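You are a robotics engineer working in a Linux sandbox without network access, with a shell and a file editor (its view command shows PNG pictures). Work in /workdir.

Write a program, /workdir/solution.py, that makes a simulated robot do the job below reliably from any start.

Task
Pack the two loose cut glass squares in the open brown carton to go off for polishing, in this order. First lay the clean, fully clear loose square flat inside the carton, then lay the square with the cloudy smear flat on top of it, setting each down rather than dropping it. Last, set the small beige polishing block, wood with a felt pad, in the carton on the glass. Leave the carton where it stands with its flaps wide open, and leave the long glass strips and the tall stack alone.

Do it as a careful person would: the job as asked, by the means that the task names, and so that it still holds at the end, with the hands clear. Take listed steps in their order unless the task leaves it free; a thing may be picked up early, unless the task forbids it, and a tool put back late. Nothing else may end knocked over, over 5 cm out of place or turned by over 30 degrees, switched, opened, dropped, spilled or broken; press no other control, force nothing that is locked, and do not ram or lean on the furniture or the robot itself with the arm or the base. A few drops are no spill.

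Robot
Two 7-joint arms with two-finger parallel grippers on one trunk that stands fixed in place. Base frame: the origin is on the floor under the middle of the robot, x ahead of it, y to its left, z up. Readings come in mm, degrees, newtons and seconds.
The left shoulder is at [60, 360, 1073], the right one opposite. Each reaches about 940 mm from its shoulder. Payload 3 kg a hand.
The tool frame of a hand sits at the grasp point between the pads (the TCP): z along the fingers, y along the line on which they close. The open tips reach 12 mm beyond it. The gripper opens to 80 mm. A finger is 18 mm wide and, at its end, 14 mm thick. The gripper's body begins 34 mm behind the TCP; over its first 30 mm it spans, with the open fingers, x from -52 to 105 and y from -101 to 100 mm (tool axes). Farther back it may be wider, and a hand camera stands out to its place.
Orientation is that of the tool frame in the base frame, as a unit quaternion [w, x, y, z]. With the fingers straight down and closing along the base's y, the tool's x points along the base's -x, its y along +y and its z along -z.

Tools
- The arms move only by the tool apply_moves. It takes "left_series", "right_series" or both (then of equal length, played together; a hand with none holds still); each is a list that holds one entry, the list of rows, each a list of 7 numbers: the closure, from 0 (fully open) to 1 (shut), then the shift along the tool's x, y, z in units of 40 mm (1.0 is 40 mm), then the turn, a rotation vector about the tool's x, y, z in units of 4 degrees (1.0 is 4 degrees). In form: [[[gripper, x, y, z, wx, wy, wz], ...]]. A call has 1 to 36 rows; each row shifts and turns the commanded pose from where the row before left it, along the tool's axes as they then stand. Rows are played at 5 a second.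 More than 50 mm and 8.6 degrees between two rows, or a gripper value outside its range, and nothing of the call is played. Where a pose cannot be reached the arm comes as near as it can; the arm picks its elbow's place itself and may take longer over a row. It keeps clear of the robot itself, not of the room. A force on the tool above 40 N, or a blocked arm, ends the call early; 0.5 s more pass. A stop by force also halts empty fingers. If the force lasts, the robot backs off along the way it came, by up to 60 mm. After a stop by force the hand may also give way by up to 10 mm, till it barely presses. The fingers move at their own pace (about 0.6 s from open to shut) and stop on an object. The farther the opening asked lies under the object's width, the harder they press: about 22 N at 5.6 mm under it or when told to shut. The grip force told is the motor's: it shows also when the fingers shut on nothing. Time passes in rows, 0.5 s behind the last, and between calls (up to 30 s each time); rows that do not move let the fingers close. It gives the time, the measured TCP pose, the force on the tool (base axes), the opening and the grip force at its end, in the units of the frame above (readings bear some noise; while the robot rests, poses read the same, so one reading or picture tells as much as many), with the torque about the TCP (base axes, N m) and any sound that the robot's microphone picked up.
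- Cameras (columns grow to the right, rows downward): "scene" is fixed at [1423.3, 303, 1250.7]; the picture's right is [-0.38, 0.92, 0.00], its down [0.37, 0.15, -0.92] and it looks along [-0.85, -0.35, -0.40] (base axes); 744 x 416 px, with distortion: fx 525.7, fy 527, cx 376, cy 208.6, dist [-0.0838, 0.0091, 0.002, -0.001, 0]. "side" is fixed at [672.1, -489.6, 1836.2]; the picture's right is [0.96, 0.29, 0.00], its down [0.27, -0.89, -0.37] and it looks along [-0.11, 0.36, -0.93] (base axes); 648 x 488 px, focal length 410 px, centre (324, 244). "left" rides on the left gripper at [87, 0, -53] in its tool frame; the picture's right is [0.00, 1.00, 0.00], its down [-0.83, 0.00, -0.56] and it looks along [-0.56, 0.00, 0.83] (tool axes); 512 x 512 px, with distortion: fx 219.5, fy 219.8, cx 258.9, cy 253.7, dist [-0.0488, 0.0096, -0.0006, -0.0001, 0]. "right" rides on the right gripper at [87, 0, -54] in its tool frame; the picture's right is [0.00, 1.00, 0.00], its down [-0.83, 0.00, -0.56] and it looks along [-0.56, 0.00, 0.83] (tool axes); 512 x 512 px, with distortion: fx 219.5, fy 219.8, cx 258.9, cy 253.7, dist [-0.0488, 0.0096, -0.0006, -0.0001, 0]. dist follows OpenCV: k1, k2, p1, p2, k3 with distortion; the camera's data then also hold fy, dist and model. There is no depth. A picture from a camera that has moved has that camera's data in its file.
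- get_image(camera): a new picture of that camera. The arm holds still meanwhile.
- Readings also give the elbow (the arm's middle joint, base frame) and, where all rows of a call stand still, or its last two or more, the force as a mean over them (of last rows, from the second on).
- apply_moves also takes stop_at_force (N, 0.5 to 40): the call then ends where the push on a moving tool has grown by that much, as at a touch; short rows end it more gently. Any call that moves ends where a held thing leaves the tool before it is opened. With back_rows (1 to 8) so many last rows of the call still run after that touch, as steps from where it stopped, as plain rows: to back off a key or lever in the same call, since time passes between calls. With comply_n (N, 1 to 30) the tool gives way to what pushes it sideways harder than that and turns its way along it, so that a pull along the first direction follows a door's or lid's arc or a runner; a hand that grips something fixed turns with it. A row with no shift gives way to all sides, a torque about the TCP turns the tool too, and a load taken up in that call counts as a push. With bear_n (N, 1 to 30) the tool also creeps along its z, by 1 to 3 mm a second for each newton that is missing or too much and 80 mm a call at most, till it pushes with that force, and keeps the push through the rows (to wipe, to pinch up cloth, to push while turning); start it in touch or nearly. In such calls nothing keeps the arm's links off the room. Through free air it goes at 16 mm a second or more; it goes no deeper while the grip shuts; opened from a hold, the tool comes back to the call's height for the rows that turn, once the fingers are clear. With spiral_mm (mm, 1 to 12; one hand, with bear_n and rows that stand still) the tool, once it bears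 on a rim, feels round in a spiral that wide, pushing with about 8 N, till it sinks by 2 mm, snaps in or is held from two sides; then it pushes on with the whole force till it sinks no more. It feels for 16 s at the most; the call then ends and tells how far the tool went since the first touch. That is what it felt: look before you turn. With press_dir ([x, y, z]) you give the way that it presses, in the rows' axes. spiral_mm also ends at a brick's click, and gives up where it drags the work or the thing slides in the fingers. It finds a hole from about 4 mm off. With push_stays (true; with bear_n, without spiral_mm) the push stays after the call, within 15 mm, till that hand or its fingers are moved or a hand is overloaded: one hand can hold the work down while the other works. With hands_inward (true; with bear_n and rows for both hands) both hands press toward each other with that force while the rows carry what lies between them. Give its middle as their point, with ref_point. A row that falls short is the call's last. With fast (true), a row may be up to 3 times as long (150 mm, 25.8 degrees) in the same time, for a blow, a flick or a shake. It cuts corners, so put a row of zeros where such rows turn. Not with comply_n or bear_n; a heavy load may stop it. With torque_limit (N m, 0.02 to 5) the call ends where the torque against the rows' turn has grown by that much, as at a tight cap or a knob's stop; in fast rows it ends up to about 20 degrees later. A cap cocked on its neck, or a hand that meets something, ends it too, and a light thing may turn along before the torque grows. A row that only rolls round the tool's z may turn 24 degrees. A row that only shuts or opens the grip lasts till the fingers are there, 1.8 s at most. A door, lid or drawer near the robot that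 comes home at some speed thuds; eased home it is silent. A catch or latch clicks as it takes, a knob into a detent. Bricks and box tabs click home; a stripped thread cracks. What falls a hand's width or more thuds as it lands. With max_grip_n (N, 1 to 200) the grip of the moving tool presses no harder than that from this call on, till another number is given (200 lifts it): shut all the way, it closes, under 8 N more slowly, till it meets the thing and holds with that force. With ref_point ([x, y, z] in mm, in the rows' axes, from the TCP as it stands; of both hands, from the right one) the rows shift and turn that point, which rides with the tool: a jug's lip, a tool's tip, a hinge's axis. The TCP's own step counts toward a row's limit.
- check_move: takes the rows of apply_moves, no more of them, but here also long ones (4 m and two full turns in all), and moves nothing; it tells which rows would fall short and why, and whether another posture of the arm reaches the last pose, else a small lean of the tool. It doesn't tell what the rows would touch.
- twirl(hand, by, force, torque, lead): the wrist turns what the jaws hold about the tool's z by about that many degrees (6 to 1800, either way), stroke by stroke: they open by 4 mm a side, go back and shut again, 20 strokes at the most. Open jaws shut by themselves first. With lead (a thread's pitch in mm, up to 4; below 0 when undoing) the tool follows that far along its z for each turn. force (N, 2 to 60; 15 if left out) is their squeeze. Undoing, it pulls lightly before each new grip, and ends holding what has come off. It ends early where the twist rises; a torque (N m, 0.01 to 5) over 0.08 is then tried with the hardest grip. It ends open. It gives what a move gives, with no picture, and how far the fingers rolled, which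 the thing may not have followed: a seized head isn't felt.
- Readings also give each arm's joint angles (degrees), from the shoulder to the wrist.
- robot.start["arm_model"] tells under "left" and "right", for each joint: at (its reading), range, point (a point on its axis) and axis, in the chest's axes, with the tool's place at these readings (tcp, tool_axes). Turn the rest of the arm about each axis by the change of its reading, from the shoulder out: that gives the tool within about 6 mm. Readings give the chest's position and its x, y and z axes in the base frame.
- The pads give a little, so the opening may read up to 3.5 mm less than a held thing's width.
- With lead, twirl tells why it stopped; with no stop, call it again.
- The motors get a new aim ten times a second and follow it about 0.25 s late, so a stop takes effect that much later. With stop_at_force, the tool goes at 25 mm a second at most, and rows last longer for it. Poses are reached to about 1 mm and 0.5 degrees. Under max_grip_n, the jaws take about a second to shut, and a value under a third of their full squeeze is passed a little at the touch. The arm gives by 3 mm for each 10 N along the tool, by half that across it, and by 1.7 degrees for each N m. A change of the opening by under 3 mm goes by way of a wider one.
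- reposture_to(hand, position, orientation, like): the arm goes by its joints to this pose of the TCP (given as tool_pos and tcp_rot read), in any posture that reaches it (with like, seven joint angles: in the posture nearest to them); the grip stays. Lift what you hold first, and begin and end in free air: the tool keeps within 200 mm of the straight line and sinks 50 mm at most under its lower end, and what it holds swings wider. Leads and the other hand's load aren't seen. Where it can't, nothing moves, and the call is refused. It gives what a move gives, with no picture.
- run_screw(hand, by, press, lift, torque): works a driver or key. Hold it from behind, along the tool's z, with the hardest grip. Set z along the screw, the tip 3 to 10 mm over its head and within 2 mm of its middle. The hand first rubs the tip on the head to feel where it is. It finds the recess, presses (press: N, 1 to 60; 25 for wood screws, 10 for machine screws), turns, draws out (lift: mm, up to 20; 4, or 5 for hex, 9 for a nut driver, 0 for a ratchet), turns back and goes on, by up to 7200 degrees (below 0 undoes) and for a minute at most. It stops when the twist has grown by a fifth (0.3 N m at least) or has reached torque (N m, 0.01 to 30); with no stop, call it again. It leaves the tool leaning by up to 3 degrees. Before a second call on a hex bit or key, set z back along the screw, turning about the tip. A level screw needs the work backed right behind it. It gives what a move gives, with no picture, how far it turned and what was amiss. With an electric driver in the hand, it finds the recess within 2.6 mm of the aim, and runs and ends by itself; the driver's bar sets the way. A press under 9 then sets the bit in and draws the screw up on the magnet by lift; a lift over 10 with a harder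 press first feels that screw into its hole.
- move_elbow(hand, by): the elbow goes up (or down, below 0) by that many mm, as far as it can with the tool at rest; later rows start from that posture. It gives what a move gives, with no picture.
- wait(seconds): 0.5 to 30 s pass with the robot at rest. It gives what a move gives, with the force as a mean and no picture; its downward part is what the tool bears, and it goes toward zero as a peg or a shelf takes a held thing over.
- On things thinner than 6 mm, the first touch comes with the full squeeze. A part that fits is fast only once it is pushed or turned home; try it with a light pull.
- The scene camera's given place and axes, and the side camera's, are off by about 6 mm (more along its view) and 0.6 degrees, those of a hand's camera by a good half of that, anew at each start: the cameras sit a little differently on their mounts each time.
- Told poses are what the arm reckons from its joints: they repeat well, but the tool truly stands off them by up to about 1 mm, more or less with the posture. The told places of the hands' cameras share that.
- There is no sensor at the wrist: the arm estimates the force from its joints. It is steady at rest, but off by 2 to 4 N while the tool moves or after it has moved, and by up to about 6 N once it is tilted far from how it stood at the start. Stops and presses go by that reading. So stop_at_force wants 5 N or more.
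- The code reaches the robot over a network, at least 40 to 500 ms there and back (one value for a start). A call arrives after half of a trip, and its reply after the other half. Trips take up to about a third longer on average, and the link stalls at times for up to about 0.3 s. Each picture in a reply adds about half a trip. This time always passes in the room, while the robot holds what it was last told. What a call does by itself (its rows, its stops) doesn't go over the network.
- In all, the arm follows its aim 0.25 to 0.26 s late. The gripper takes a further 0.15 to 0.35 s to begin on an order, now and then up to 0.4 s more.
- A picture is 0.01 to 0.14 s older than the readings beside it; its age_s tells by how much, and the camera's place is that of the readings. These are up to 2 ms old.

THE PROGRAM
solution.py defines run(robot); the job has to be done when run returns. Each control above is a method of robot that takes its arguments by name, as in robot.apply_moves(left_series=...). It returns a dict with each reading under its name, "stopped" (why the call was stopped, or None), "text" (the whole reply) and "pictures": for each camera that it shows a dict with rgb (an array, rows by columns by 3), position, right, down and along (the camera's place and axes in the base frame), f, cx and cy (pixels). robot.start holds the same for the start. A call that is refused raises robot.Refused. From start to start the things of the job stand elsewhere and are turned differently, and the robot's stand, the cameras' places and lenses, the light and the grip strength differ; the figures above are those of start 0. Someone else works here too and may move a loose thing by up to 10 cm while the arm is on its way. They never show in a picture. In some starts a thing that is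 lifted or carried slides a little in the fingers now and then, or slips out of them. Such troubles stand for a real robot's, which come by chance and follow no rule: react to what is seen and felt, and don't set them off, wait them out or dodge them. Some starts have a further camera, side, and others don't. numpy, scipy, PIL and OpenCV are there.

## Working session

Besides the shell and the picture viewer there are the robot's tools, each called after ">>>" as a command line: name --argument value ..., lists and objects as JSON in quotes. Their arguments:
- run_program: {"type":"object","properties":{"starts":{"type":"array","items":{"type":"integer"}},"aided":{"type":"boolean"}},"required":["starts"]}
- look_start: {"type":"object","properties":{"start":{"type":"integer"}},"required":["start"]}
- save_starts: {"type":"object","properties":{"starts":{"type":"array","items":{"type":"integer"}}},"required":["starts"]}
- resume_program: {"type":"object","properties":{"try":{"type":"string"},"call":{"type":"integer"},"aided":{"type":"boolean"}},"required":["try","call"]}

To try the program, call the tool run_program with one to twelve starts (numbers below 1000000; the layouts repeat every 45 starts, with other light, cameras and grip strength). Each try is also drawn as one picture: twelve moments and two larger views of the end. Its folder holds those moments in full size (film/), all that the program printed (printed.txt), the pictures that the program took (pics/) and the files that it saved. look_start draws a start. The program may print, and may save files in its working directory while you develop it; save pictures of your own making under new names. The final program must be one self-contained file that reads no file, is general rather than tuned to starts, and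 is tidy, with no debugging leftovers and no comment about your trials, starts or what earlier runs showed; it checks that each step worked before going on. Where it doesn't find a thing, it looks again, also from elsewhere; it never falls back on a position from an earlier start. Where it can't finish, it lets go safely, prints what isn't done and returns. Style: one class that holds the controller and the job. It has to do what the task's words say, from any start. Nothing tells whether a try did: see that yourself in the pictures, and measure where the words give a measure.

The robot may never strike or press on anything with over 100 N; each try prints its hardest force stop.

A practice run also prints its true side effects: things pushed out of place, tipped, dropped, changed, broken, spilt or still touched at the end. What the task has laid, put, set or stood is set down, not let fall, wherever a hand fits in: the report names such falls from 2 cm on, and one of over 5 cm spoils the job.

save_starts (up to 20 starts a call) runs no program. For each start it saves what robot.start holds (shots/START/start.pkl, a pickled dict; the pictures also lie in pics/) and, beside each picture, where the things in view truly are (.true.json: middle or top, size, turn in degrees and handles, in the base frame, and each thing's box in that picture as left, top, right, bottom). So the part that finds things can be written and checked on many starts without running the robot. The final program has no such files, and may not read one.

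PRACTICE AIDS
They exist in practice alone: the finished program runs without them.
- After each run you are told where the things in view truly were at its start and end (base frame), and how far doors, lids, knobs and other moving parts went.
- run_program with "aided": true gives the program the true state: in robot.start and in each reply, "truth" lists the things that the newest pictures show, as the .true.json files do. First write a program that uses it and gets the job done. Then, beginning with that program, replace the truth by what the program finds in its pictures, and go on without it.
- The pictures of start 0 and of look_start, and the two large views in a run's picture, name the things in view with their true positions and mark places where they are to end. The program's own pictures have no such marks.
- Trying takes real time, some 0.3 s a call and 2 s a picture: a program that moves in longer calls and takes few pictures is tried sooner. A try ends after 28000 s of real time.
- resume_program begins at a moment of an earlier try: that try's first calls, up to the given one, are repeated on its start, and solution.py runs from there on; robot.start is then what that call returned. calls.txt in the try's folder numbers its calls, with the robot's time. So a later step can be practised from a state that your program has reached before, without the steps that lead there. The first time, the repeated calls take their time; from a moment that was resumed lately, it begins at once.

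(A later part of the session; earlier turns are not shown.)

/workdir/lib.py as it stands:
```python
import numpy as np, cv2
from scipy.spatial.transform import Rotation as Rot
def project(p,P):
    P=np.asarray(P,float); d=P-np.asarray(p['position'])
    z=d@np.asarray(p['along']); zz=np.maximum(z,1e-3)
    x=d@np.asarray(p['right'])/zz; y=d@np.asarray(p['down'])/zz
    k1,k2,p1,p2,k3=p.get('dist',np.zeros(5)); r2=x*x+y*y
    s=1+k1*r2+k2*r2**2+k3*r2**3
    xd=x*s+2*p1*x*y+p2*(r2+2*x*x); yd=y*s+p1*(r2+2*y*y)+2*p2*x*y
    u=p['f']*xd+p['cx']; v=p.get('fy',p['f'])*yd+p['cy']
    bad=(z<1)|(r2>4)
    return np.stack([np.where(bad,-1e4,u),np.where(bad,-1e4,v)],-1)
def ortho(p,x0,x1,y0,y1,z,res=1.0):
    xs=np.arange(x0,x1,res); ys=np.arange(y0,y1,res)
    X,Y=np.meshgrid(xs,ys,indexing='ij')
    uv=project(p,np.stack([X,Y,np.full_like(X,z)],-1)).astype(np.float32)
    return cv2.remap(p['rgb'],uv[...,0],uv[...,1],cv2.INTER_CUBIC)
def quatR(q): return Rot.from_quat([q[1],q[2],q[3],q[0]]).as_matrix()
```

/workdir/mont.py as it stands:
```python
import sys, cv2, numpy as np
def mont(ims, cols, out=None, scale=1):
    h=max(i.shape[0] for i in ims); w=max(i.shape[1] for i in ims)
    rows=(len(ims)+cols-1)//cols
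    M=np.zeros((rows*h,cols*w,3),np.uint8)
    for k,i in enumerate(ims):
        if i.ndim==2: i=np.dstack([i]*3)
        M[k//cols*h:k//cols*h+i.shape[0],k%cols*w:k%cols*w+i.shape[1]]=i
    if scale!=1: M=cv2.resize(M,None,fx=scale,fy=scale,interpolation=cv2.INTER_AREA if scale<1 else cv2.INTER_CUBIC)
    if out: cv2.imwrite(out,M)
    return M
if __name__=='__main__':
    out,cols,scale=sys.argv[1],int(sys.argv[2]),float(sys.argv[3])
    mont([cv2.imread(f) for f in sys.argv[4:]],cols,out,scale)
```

```bash
cd /workdir; cat src/z_aided.py; cat pv.py; cat t1.py; cat build.sh; ls runs
```

```text
if __name__!='solution':
    LOG=open('log.txt','w',buffering=1); _print=print
    def print(*a): _print(*a,file=LOG)
np.set_printoptions(precision=1, suppress=True, linewidth=200)
NAMES={'block':'felt polishing block','clear':'single glass square','smeared':'smeared glass square'}
class Dev(Packer):
    def __init__(s,robot):
        s.truth={}; s.note(robot.start); super().__init__(robot); s.cur='clear'
    def note(s,r):
        for x in r.get('truth',[]): s.truth[x['name']+('_top' if 'top' in x else '')]=x
    def call(s,control,**a):
        r=super().call(control,**a); s.note(r)
        if r.get('stopped') and 'stop_at_force' not in a: print('   STOP',control,r['stopped'])
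        for l in r['text'].split('\n'):
            if 'sound' in l or 'heard' in l: print('   ',l)
        return r
    def follow(s,hand,way,**k):
        way=list(way); ok=super().follow(hand,way,**k)
        if not ok and not s.readings['stopped']:
            g=[w[0] for w in way if w[0] is not None]
            print('   SHORT',hand,g[-1] if g else None,s.pose(hand)[0],s.readings[hand+'_joint angles'])
        return ok
    def spot(s,n): t=s.truth[n]; return np.array([*t.get('centre',t.get('top'))[:2],t['yaw']])
    def survey(s):
        s.call('get_image',camera='scene')
        s.top=800.; sp=s.spot('first square of the single glass strip'); s.edge=round((sp[0]-52)/50)*50.; ys=round((sp[1]-3)/50)*50+3
        s.block=s.spot('felt polishing block'); s.carton=s.spot('small carton_top')
        s.fixtures=[box([s.edge+425,ys+662,888],[120,120,178]),box([s.edge+350,ys-6,802.5],[710,125,5]),box([s.edge+600,ys-450,802.5],[700,330,5])]
        for n in('clear','smeared'): s.squares[n]=s.spot(NAMES[n])
    def look_at_square(s,n):
        s.cur=n; p=s.squares[n]
        s.move('right',np.array([p[0]+40,p[1],960.]),DOWN,80); s.call('get_image',camera='right')
        s.squares[n]=s.spot(NAMES[n]); print('square',n,s.squares[n],'expected',p)
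    def look_at_carton(s): s.carton=s.spot('small carton_top'); s.block=s.spot('felt polishing block')
    def look_at_block(s): s.cur='block'; s.call('get_image',camera='scene'); s.look_at_carton()
    def mark(s,tag):
        g=s.truth[NAMES[s.cur]]; p,R=s.pose('left'); c=s.spot('small carton_top')
        print(tag.ljust(7),'t %.0f'%s.readings['t'],'inhand',(np.array(g['centre'])-p)@R,'yaw',g['yaw'],'tilt',g['tilt'],g['foot_top_z'],'carton',c-s.carton,'op',s.readings['left_opening'],'F',np.array(s.readings['left_contact_force']),'q',np.round(s.readings['left_joint angles']),'st %.0f'%s.stretch('left',p,R)[0], 'STOP' if s.readings['stopped'] else '')
def run(robot): Dev(robot).run()
from solution import *
import sv, pickle, time, os
from tr import start
from mont import mont
np.set_printoptions(precision=2,suppress=True,linewidth=200)
RUNS=sv.RUNS
class Rb: start=start(0)
def load(P,s,k):
    p=sv.pic(s,k); P.readings.update(p['state']); hand='left' if k[0] in 'LCB' else 'right'
    return P.view_of(hand,p)
def tspot(s,n):
    t=sv.pic(s,'B0')['truth'][n]; return np.array([*t.get('centre',t.get('top'))[:2],t['yaw']])
SV=('L0','L1','L2','R0','R1','R2')
def calibrated(s):
    P=Packer(Rb); f=f'/workdir/v/cal{s}.pkl'
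    P.mount,P.top,P.balance=pickle.load(open(f,'rb'))
    P.edge=round((tspot(s,'first square of the single glass strip')[0]-52)/50)*50.
    return P
def draw(P,v,parts,spot,scale=1,z=None):
    im=cv2.resize(v['rgb'][...,::-1],None,fx=scale,fy=scale,interpolation=cv2.INTER_CUBIC)
    for c,a,h in parts:
        pts=np.r_[spot[:2],P.top if z is None else z]+(c+CORNERS*h@a.T)@turn(Z,spot[2]).T
        for i,j in combinations(range(8),2):
            if (CORNERS[i]!=CORNERS[j]).sum()==1:
                for q in (P.project(v,np.linspace(pts[i],pts[j],14))+0.5)*scale-0.5:
                    if 0<=q[0]<im.shape[1]-1 and 0<=q[1]<im.shape[0]-1: im[int(round(q[1])),int(round(q[0]))]=(255,0,255); im[int(round(q[1]))+1,int(round(q[0]))]=(255,255,0)
    return im
def crop(P,v,im,pt,r,scale):
    q=(P.project(v,np.array(pt,float))*scale).astype(int); im=cv2.copyMakeBorder(im,r,r,r,r,0); return im[q[1]:q[1]+2*r,q[0]:q[0]+2*r]
from solution import *
import pickle,time
from tr import start
class Rb: start=start(0)
for l in pickle.load(open('layouts.pkl','rb')):
    P=Packer(Rb); P.top=800.; P.edge=round((l['sp'][0]-52)/50)*50.; ys=l['sp'][1]
    P.carton=np.r_[l['c'],l['cy']]; P.block=np.r_[l['b'],l['by']]; P.squares={'clear':np.r_[l['g1'],l['g1y']],'smeared':np.r_[l['g2'],l['g2y']]}
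    P.fixtures=[box([P.edge+425,ys+662,888],[120,120,178]),box([P.edge+350,ys-6,802.5],[710,125,5]),box([P.edge+600,ys-450,802.5],[700,330,5])]
    t=time.time(); pl=P.plan_laying([l['cy'],l['cy']+180],(0,180)); p,R,g=P.laying_way(**pl); st,q=P.stretch('left',p,R)
    w=P.plan_slide('clear',pl)
    print(l['s'],np.array(list(pl.values())),'room %.1f st %.0f %.0f q %.0f'%(clearance(p,R,hand_boxes(g),P.obstacles()).min(),st[:2].max(),st[2:].max(),q[2]),w[0],w[6],w[-1],'%.1f'%(time.time()-t))
#!/bin/bash
# usage: build.sh tail-file
cd /workdir/src; cat a_head.py b_ctl.py c_plan.py $(ls d_*.py 2>/dev/null) e_job.py "$@" > ../solution.py; python3 -m py_compile ../solution.py
003_start0
004_start8
005_start8
006_start8
007_start8
008_start12
009_start0
009_start30
010_start14
010_start18
010_start20
010_start26
010_start28
010_start3
010_start33
010_start5
010_start6
010_start9
011_start14
011_start26
011_start30
011_start8
012_start3
012_start33
013_start45
013_start46
013_start47
013_start49
013_start50
013_start51
013_start71
013_start77
014_start45
015_start45
016_start45
```

View /workdir/start0/pics/000_scene.png

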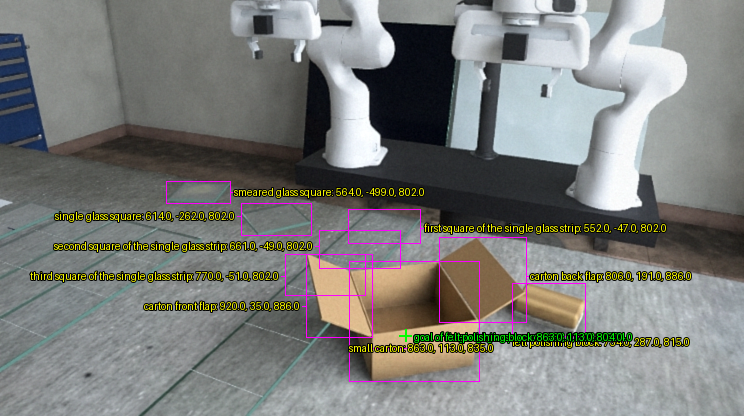

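```bash
cd /workdir; ls runs/013_start46 runs/013_start46/film; cat runs/013_start46/log.txt; cat runs/013_start46/printed.txt | tail -20; cat sv.py mont.py tr.py; python3 t1.py
```

```text
runs/013_start46:
calls.txt
film
film.png
log.txt
pics
printed.txt
solution.py

runs/013_start46/film:
00_0s.png
01_6s.png
02_21s.png
03_40s.png
04_54s.png
05_69s.png
06_86s.png
07_99s.png
08_114s.png
09_142s.png
10_161s.png
11_179s.png
{'yaw': 338.0, 'roll': 0.0, 'lean': 4.5, 'offset': -0.5, 'steep': 68.4, 'slope': 63.7, 'last': 26.3, 'opening': 46.1, 'short': 0.1, 'bite': 3.0}
   SHORT right [ 834. -119.  960.] [ 823.4 -119.5  965.1] [16.9, 67.3, 2.3, 27.1, -2.1, 85.7, 17.9]
square clear [ 794. -119.  -32.] expected [ 794. -119.  -32.]
square clear [ 579. -179.  -15.] expected [ 574.6 -180.8  -14.5]
lifted  t 41 inhand [-3.8 -0.2 51.4] yaw -15.0 tilt 0 [819.0, 825.0] carton [0. 0. 0.] op 4.8 F [ 2.3 -0.6 -0.1] q [  57.   49.    2.  105. -129.   75.   70.] st 540 
carry   t 45 inhand [-3.2 -0.3 52. ] yaw -16.0 tilt 57 [832.0, 926.0] carton [0. 0. 0.] op 4.8 F [-0.1  0.  -1.9] q [ 20.  27.  12. 113. -63.  19. -18.] st 503 
carry   t 48 inhand [-3.4 -0.2 51.2] yaw -19.0 tilt 56 [930.0, 1024.0] carton [0. 0. 0.] op 4.8 F [ 0.3 -0.4 -1.7] q [-21.  28.  31. 105. -31.  19. -79.] st 555 
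carry   t 50 inhand [-3.9 -0.6 51.2] yaw -21.0 tilt 57 [903.0, 997.0] carton [0. 0. 0.] op 4.8 F [ 0.4 -1.1 -1.2] q [-28.  42.  34.  90. -27.  23. -96.] st 611 
inside  t 54 inhand [-3.8 -0.  51.4] yaw -21.0 tilt 68 [810.0, 913.0] carton [0. 0. 0.] op 4.8 F [-0.2 -1.1 -1.6] q [-17.  57.  28.  68. -29.  40. -97.] st 671 
stood   t 56 inhand [-3.2 -0.3 51.1] yaw -21.0 tilt 68 [804.0, 907.0] carton [0. 0. 0.] op 4.8 F [ 0.   0.2 -0.8] q [-16.  59.  28.  65. -28.  40. -97.] st 678 
opened  t 58 inhand [ -3.4 -10.8  49.4] yaw -22.0 tilt 57 [804.0, 899.0] carton [1. 0. 0.] op 46.2 F [ 0.  -0.4 -0.6] q [-16.  60.  28.  64. -28.  40. -98.] st 680 
low     t 64 inhand [-2.5 12.8 51.1] yaw -22.0 tilt 25 [804.0, 855.0] carton [1. 0. 0.] op 46.3 F [ 0.9 -1.1 -0.9] q [-21.  53.  27.  83. -31.  24. -94.] st 630 
off     t 66 inhand [-5.2 -1.7 80.1] yaw -22.0 tilt 0 [804.0, 809.0] carton [ 3. -1.  0.] op 46.2 F [ 1.8 -0.6 -1.2] q [-22.  52.  27.  85. -31.  24. -94.] st 625 
out     t 69 inhand [-11.  -32.6 224.4] yaw -22.0 tilt 0 [804.0, 809.0] carton [ 3. -1.  0.] op 46.2 F [ 1.2  0.  -1.2] q [-31.  34.  36.  94. -24.  33. -98.] st 596 
{'yaw': 338.0, 'roll': 0.0, 'lean': 0.4, 'offset': -0.0, 'steep': 68.0, 'slope': 64.0, 'last': 24.6, 'opening': 43.0, 'short': 0.0, 'bite': 3.0}
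square smeared [ 675. -331.   -8.] expected [ 675. -331.   -8.]
square smeared [ 577. -274.  -10.] expected [ 575.3 -273.4  -10.4]
lifted  t 107 inhand [-0.7  0.2 52.2] yaw -10.0 tilt 0 [819.0, 824.0] carton [0. 0. 0.] op 4.8 F [ 3.6 -0.5 -0.1] q [  57.   60.    9.   84. -126.   74.   57.] st 619 
carry   t 110 inhand [ 0.1 -0.5 52.1] yaw -10.0 tilt 52 [827.0, 917.0] carton [0. 0. 0.] op 4.8 F [ 0.  -0.4 -1.5] q [ 20.  31.  21. 109. -79.  26.   4.] st 512 
carry   t 114 inhand [-0.7 -0.5 51.6] yaw -16.0 tilt 56 [923.0, 1017.0] carton [0. 0. 0.] op 4.8 F [ 0.5 -0.1 -3. ] q [-23.  27.  39. 110. -41.  18. -63.] st 528 
carry   t 116 inhand [-0.6 -0.4 51.7] yaw -22.0 tilt 56 [908.0, 1002.0] carton [0. 0. 0.] op 4.8 F [ 1.6 -1.3 -1.1] q [-37.  48.  47.  87. -34.  28. -96.] st 618 
inside  t 120 inhand [-0.2 -0.7 55.5] yaw -21.0 tilt 68 [811.0, 915.0] carton [0. 0. 0.] op 4.8 F [ 0.   0.  -0.4] q [-23.  61.  39.  65. -35.  44. -97.] st 677 
stood   t 123 inhand [-0.1 -1.  56.2] yaw -22.0 tilt 68 [809.0, 912.0] carton [ 1. -1.  0.] op 4.6 F [-1.1  1.6 -0.9] q [-22.  63.  39.  62. -34.  45. -98.] st 684 STOP
opened  t 124 inhand [ 0.3 -9.7 50.3] yaw -22.0 tilt 58 [809.0, 904.0] carton [ 1. -1.  0.] op 42.7 F [-0.5  0.3 -0.9] q [-21.  64.  39.  60. -34.  46. -98.] st 687 
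low     t 130 inhand [-0.8 15.  49.4] yaw -22.0 tilt 24 [809.0, 858.0] carton [ 1. -1.  0.] op 42.8 F [-0.1 -0.2 -0.3] q [-29.  58.  38.  80. -37.  29. -95.] st 637 
off     t 132 inhand [-0.8  1.8 77. ] yaw -22.0 tilt 0 [809.0, 814.0] carton [ 1. -1.  0.] op 42.6 F [ 0.6 -0.5 -1.1] q [-30.  56.  38.  82. -37.  29. -95.] st 632 
out     t 135 inhand [ -1.4 -27.9 221.7] yaw -22.0 tilt 0 [809.0, 814.0] carton [ 1. -1.  0.] op 42.6 F [ 1.6 -0.8 -1. ] q [-40.  40.  48.  91. -29.  38. -98.] st 605 
block [662. 340. -79.] 2.746355217548611 2.849068393668707 [  8.6   2.8   5.3  -2.9  -4.7 257.   -0.   -0.   -0.   -0.6]
gripped t 161 inhand [ 7.   0.1 13.3] yaw -79.0 tilt 0 [800.0, 830.0] carton [0. 0. 0.] op 54.6 F [-0.6 -0.8 -1.7] q [-31.  38.  36. 112. -40.  45. -49.] st 522 
lifted  t 163 inhand [ 6.7 -0.2 13.2] yaw -79.0 tilt 0 [899.0, 929.0] carton [0. 0. 0.] op 54.6 F [ 0.9  0.8 -2.5] q [-37.  28.  44. 112. -31.  53. -55.] st 526 
over    t 167 inhand [ 6.9  0.1 13.9] yaw -125.0 tilt 0 [915.0, 946.0] carton [0. 0. 0.] op 54.6 F [-0.1 -1.1 -2. ] q [ -13.   65.   39.   44.  -41.   78. -110.] st 709 
low     t 170 inhand [ 7.1 -0.3 12.9] yaw -124.0 tilt 0 [819.0, 850.0] carton [0. 0. 0.] op 54.6 F [ 0.3 -0.1 -2.6] q [ -13.   71.   36.   46.  -42.   69. -109.] st 706 
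down    t 173 inhand [ 7.  -0.  13.1] yaw -124.0 tilt 0 [814.0, 844.0] carton [0. 0. 0.] op 54.6 F [-0.9 -0.6  2.2] q [ -12.   72.   36.   46.  -42.   69. -109.] st 707 
open    t 174 inhand [ 7.6 -0.1 11.4] yaw -124.0 tilt 0 [814.0, 844.0] carton [0. 0. 0.] op 63.6 F [ 0.  -0.4 -0.6] q [ -12.   72.   36.   46.  -42.   69. -109.] st 708 
out     t 177 inhand [ 0.7 -0.3 92.7] yaw -124.0 tilt 0 [814.0, 844.0] carton [0. 0. 0.] op 63.6 F [-0.2 -0.3 -1.6] q [ -12.   66.   37.   45.  -39.   75. -110.] st 709 
import pickle,cv2,numpy as np,glob
from lib import *
from mont import mont
RUNS={0:'009_start0',30:'009_start30',**{s:f'010_start{s}' for s in (3,5,6,9,14,18,20,26,28,33)}}
def pic(s,k): return pickle.load(open(f'/workdir/runs/{RUNS[s]}/{k}.pkl','rb'))
import sys, cv2, numpy as np
def mont(ims, cols, out=None, scale=1):
    h=max(i.shape[0] for i in ims); w=max(i.shape[1] for i in ims)
    rows=(len(ims)+cols-1)//cols
    M=np.zeros((rows*h,cols*w,3),np.uint8)
    for k,i in enumerate(ims):
        if i.ndim==2: i=np.dstack([i]*3)
        M[k//cols*h:k//cols*h+i.shape[0],k%cols*w:k%cols*w+i.shape[1]]=i
    if scale!=1: M=cv2.resize(M,None,fx=scale,fy=scale,interpolation=cv2.INTER_AREA if scale<1 else cv2.INTER_CUBIC)
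    if out: cv2.imwrite(out,M)
    return M
if __name__=='__main__':
    out,cols,scale=sys.argv[1],int(sys.argv[2]),float(sys.argv[3])
    mont([cv2.imread(f) for f in sys.argv[4:]],cols,out,scale)
import json,glob,pickle,sys
def truth(s):
    T={}
    for f in glob.glob(f'/workdir/shots/{s}/pics/*.true.json'):
        for t in json.load(open(f))['things']:
            n=t['name']
            if 'top' in t: n+='_top'
            T[n]=t
    return T
def start(s): return pickle.load(open(f'/workdir/shots/{s}/start.pkl','rb'))
if __name__=='__main__':
  for s in range(35):
    T=truth(s); d=start(s)
    print(s,list(d['pictures']),d['left_tool_pos'],d['right_tool_pos'],d['chest position'])
    for n,t in T.items():
        if 'flap' in n: continue
        if 'second' in n or 'third' in n: continue
        print('    ',n[:22].ljust(22),t.get('centre',t.get('top')),t.get('size'),t.get('yaw'))
0 [36.          0.          1.22504808  0.75159682 58.12003652 63.72048547
 26.24947166 44.85879868  0.          3.        ] room 2.5 st 698 705 q -27 [ 614. -262.  -36.] [ 559.34106622 -230.41753271  -19.09630103] [ 524.97616494 -210.58794532  -11.22504808] 1.5
1 [338.           0.           1.10278394   1.1351548   68.00303865
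  64.          26.12406172  44.25014783   0.           3.        ] room 2.5 st 671 681 q -113 [ 794. -119.  -32.] [ 678.52136257 -152.88041525  -19.76816581] [ 574.92639406 -183.76731933  -11.10278394] 1.7
2 [3.13000000e+02 0.00000000e+00 1.92293813e+00 9.99876351e-02
 6.80100877e+01 6.38774959e+01 2.61763139e+01 4.49654040e+01
 0.00000000e+00 3.00000000e+00] room 2.5 st 476 484 q -128 [ 790. -115. -122.] [ 611.09560254 -172.23020341 -106.94513006] [ 524.96862935 -200.00031284 -101.92293813] 1.6
3 [-1.00000000e+01  0.00000000e+00  4.92820283e-01 -2.06754321e-01
  6.15820201e+01  6.35041646e+01  2.63439401e+01  4.50291517e+01
  2.61508050e-02  3.00000000e+00] room 2.5 st 678 690 q -88 [ 730. -243.  -58.] [ 620.66842716 -220.11276509  -83.21274371] [ 525.29133921 -200.00077214 -100.49282028] 1.6
4 [3.31000000e+02 0.00000000e+00 2.00016936e+00 1.81026878e-01
 6.79336351e+01 6.38548953e+01 2.61913110e+01 4.44864962e+01
 2.17756870e-02 3.00000000e+00] room 2.5 st 648 658 q -118 [ 621. -205.  169.] [ 552.49788277 -201.49872288  168.20758137] [ 524.93642272 -199.99921589  167.99983064] 1.5
5 [ 5.20000000e+01  0.00000000e+00  1.00855896e+00 -1.03339092e-01
  6.81756162e+01  6.37320408e+01  2.62779625e+01  4.52180531e+01
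  5.04491109e-02  3.00000000e+00] room 2.6 st 419 421 q -20 [ 687. -226.  111.] [ 575.91872636 -212.37700481   92.34925484] [ 475.18191075 -200.00156934   78.99144104] 1.6
6 [-2.60000000e+01  0.00000000e+00  1.14671909e+00 -9.19964831e-01
  6.79100971e+01  6.37003622e+01  2.62743905e+01  4.55787597e+01
  4.08620094e-02  3.00000000e+00] room 2.5 st 497 508 q -98 [ 541. -138.  137.] [ 484.2610809  -172.38357326  161.55428098] [ 475.31477644 -200.26781762  168.85328091] 1.6
7 [ 3.27000000e+02  0.00000000e+00  2.85718780e-01 -8.15808011e-01
  6.80113714e+01  6.38040439e+01  2.62334339e+01  4.58477503e+01
  8.22273206e-02  3.00000000e+00] room 2.5 st 519 530 q -112 [ 644. -219.   74.] [ 630.47997397 -215.11062822   75.25542921] [ 575.43488013 -200.00239592   79.71428122] 1.6
8 [ 1.01000000e+02  0.00000000e+00  8.65708417e-01 -8.95426852e-02
  6.76135860e+01  6.36937242e+01  2.62614899e+01  4.53036777e+01
  4.52897495e-03  3.00000000e+00] room 2.5 st 606 582 q 24 [ 581. -121.   83.] [ 525.24484845 -153.18371596   80.73642946] [ 475.20483782 -182.07506757   79.13429158] 1.5
9 [ 9.          0.          1.03726558 -0.40989025 61.2950755  63.57337917
 26.31608043 43.38722884  0.          3.        ] room 2.5 st 678 689 q -64 [ 508. -266.  114.] [ 532.03918141 -237.60174317  100.22646528] [ 475.23542907 -200.29995275   78.96273442] 1.5
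10 [ 7.80000000e+01  0.00000000e+00  1.00855896e+00 -1.03339092e-01
  6.81756162e+01  6.37320408e+01  2.62779625e+01  4.52180531e+01
  5.04491109e-02  3.00000000e+00] room 2.6 st 525 510 q 9 [ 557. -218. -111.] [ 502.98346628 -205.97054271 -103.6665813 ] [ 475.18191075 -199.99900885 -101.00855896] 1.6
11 [316.           0.           8.89822326  -2.11242672  58.32633103
  63.73358743  26.26433015  44.89500074   0.           3.        ] room 2.5 st 704 712 q -145 [ 761. -111.   14.] [ 601.4404625  -170.67472333  -10.58913166] [ 523.91143941 -199.99970554  -18.89822326] 1.4
12 [ 2.70000000e+01  0.00000000e+00  8.84315155e-01 -5.28787841e-01
  6.84776837e+01  6.39177081e+01  2.61707882e+01  4.44902475e+01
  3.86938495e-02  3.00000000e+00] room 2.5 st 665 675 q -59 [ 635. -282.   72.] [ 591.28124017 -256.76246014   77.78834866] [ 575.28446837 -247.52798808   79.11568484] 1.4
13 [ 2.80000000e+01  0.00000000e+00  1.00855896e+00 -1.03339092e-01
  6.81756162e+01  6.37320408e+01  2.62779625e+01  4.52180531e+01
  5.04491109e-02  3.00000000e+00] room 2.6 st 559 567 q -50 [ 570. -272.  130.] [ 590.39245351 -233.32565357  146.19250886] [ 525.18191075 -199.94597358  168.99144104] 1.5
14 [-18.           0.           0.21440298 -37.23969918  52.96129531
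  61.95558586  26.9298736   15.1137081    0.92586056   3.        ] room 2.5 st 701 713 q -107 [ 730. -138.  -86.] [ 551.45961724 -193.30199009 -100.09814539] [ 530.         -199.99867973 -100.21440298] 1.5
15 [ 7.90000000e+01  0.00000000e+00  1.00855896e+00 -1.03339092e-01
  6.81756162e+01  6.37320408e+01  2.62779625e+01  4.52180531e+01
  5.04491109e-02  3.00000000e+00] room 2.6 st 557 546 q 3 [ 636. -118.  -93.] [ 592.67433447 -143.00266416  -96.4786231 ] [ 525.18191075 -181.97466882 -101.00855896] 1.8
16 [-1.00000000e+01  0.00000000e+00  1.14671909e+00 -9.19964831e-01
  6.79100971e+01  6.37003622e+01  2.62743905e+01  4.55787597e+01
  4.08620094e-02  3.00000000e+00] room 2.5 st 617 628 q -96 [ 693. -156.   98.] [ 528.36704963 -189.24876207   81.91111356] [ 475.31477644 -199.99831433   78.85328091] 1.6
17 [44.          0.          0.80664874 -0.55052735 68.00692971 63.73769825
 26.25243204 45.45478025  0.          3.        ] room 2.5 st 670 678 q -45 [ 727. -202.  106.] [ 605.24222883 -200.80750007   88.01982057] [ 525.30174114 -199.99978303   79.19335126] 1.6
18 [8.20000000e+01 0.00000000e+00 8.33371825e-01 6.15228982e-01
 6.79139314e+01 6.40000000e+01 2.61293060e+01 4.50894820e+01
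 5.45116067e-03 3.00000000e+00] room 2.5 st 596 586 q 3 [ 669. -101.   73.] [ 585.03642204 -122.97900282   76.84074212] [ 525.07811368 -155.14963132   79.16662818] 1.6
19 [ 4.00000000e+00  0.00000000e+00  1.00855896e+00 -1.03339092e-01
  6.81756162e+01  6.37320408e+01  2.62779625e+01  4.52180531e+01
  5.04491109e-02  3.00000000e+00] room 2.6 st 616 626 q -79 [ 547. -351.  176.] [ 505.12750444 -309.60440938  171.45973105] [ 475.18191075 -280.          168.99144104] 1.5
20 [3.90000000e+01 0.00000000e+00 1.61262860e+00 1.66553526e+00
 5.54126588e+01 6.17806867e+01 2.70656552e+01 4.39744877e+01
 1.41291856e-02 3.00000000e+00] room 2.6 st 688 698 q -31 [ 687. -214.  151.] [ 628.98870609 -206.8064433   160.98029754] [ 574.71422253 -200.0010288   168.3873714 ] 1.5
21 [ 4.70000000e+01  1.80000000e+02 -1.00094996e+01  5.65790165e+00
  5.86627262e+01  6.39995840e+01  2.61516319e+01  4.43668134e+01
  1.28904576e-02  3.00000000e+00] room 2.5 st 707 714 q -201 [ 605. -219.   35.] [ 577.47275355 -177.76141185   16.69596937] [ 5.26165987e+02 -1.99524564e+02  9.49957551e-03] 1.5
22 [ 2.80000000e+01  0.00000000e+00  1.00855896e+00 -1.03339092e-01
  6.81756162e+01  6.37320408e+01  2.62779625e+01  4.52180531e+01
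  5.04491109e-02  3.00000000e+00] room 2.6 st 520 527 q -40 [ 800. -144.  -29.] [ 701.33388942 -168.70548291  -20.22405802] [ 575.18191075 -199.99862899  -11.00855896] 1.6
23 [-6.          0.          1.01879353 -0.2192249  57.16270082 63.99992162
 26.12515291 44.7291368   0.          3.        ] room 2.5 st 685 698 q -76 [ 611. -194.  144.] [ 596.21965432 -229.7605409   158.32481607] [ 575.2022184  -200.18463336  168.98120647] 1.7
24 [ 2.00000000e+01  0.00000000e+00  7.93945355e-01 -1.32596991e+00
  6.83542432e+01  6.40000000e+01  2.61275141e+01  4.58559243e+01
  1.57428222e-02  3.00000000e+00] room 2.5 st 634 642 q -48 [ 626. -222.  178.] [ 593.18044066 -214.63301949  174.80695484] [ 525.44910848 -199.99939265  169.20605465] 1.6
25 [ 1.10000000e+02  0.00000000e+00  5.30635841e-01 -7.63421429e-01
  6.79690475e+01  6.38165671e+01  2.62085891e+01  4.60100274e+01
  8.24640465e-03  3.00000000e+00] room 2.5 st 586 556 q 34 [ 498. -273. -173.] [ 484.43124884 -243.64562646 -184.97725317] [ 475.38664824 -225.52396138 -190.53063584] 1.6
26 [ 71.         180.         -15.38020004  29.53289847  60.36259148
  63.94255769  28.51326615  46.94237038   0.           3.        ] room 2.5 st 712 714 q -187 [ 787. -167.  117.] [ 634.91701171 -186.39679031  102.85692961] [ 528.69407693 -200.00003081   95.38020004] 1.5
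27 [ 3.20000000e+02  0.00000000e+00  6.42053005e-01 -3.46463883e-01
  6.80845403e+01  6.37900522e+01  2.62448137e+01  4.48935844e+01
  1.98654552e-02  3.00000000e+00] room 2.5 st 601 610 q -130 [ 613. -234.   98.] [ 560.09416348 -213.35127142   85.49435546] [ 525.2916364  -200.00369639   79.357947  ] 1.5
28 [-51.           0.           2.48878036  -0.93308529  62.00583031
  64.          26.13158497  43.90134172   0.06932806   3.        ] room 2.5 st 684 692 q -137 [ 574. -168. -143.] [ 600.32344146 -205.84875484 -125.93164632] [ 525.07726959 -199.92885474 -102.48878036] 1.5
29 [ 3.60000000e+01  0.00000000e+00  1.00855896e+00 -1.03339092e-01
  6.81756162e+01  6.37320408e+01  2.62779625e+01  4.52180531e+01
  5.04491109e-02  3.00000000e+00] room 2.6 st 532 537 q -34 [ 741. -160.  -36.] [ 575.16157431 -184.8866847   -18.67699793] [ 475.18191075 -199.999371    -11.00855896] 1.6
30 [ 32.         180.          -8.15953473  35.12124547  50.54361787
  55.05251479  30.79673982  14.31396955  10.           3.        ] room 2.1 st 705 714 q -201 [ 625. -215.  132.] [ 567.71184938 -249.29892955  107.29131624] [ 525.00895812 -200.47509785   88.15953473] 1.4
31 [-2.00000000e+00  0.00000000e+00  1.14671909e+00 -9.19964831e-01
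  6.79100971e+01  6.37003622e+01  2.62743905e+01  4.55787597e+01
  4.08620094e-02  3.00000000e+00] room 2.5 st 383 394 q -96 [ 598. -144.  -32.] [ 539.20737278 -170.82274897  -20.89719893] [ 475.31477644 -199.9946227   -11.14671909] 1.6
32 [ 8.60000000e+01  0.00000000e+00  4.44200612e-01 -1.93978024e+00
  6.81162575e+01  6.40000000e+01  2.61261666e+01  4.57579237e+01
  3.09235175e-02  3.00000000e+00] room 2.5 st 586 579 q -1 [ 669. -166.  136.] [ 563.11118    -184.6502679   156.41612186] [ 475.61372882 -199.99934945  169.55579939] 1.7
33 [-80.           0.          17.47336012 -28.64406425  60.3432702
  64.          29.95531003  43.99515872   0.1783895    3.        ] room 2.6 st 709 714 q -162 [ 754. -185.  122.] [ 562.22215572 -210.28439037  151.07192173] [ 530.         -208.99690556  152.52663988] 1.5
34 [15.          0.          1.20488202 -1.92510528 67.58827158 64.
 26.12981455 47.77009299  0.          3.        ] room 2.5 st 673 683 q -61 [ 698. -204. -162.] [ 646.21474767 -202.30670415 -175.71780502] [ 575.50028638 -200.00015599 -191.20488202] 1.5
```

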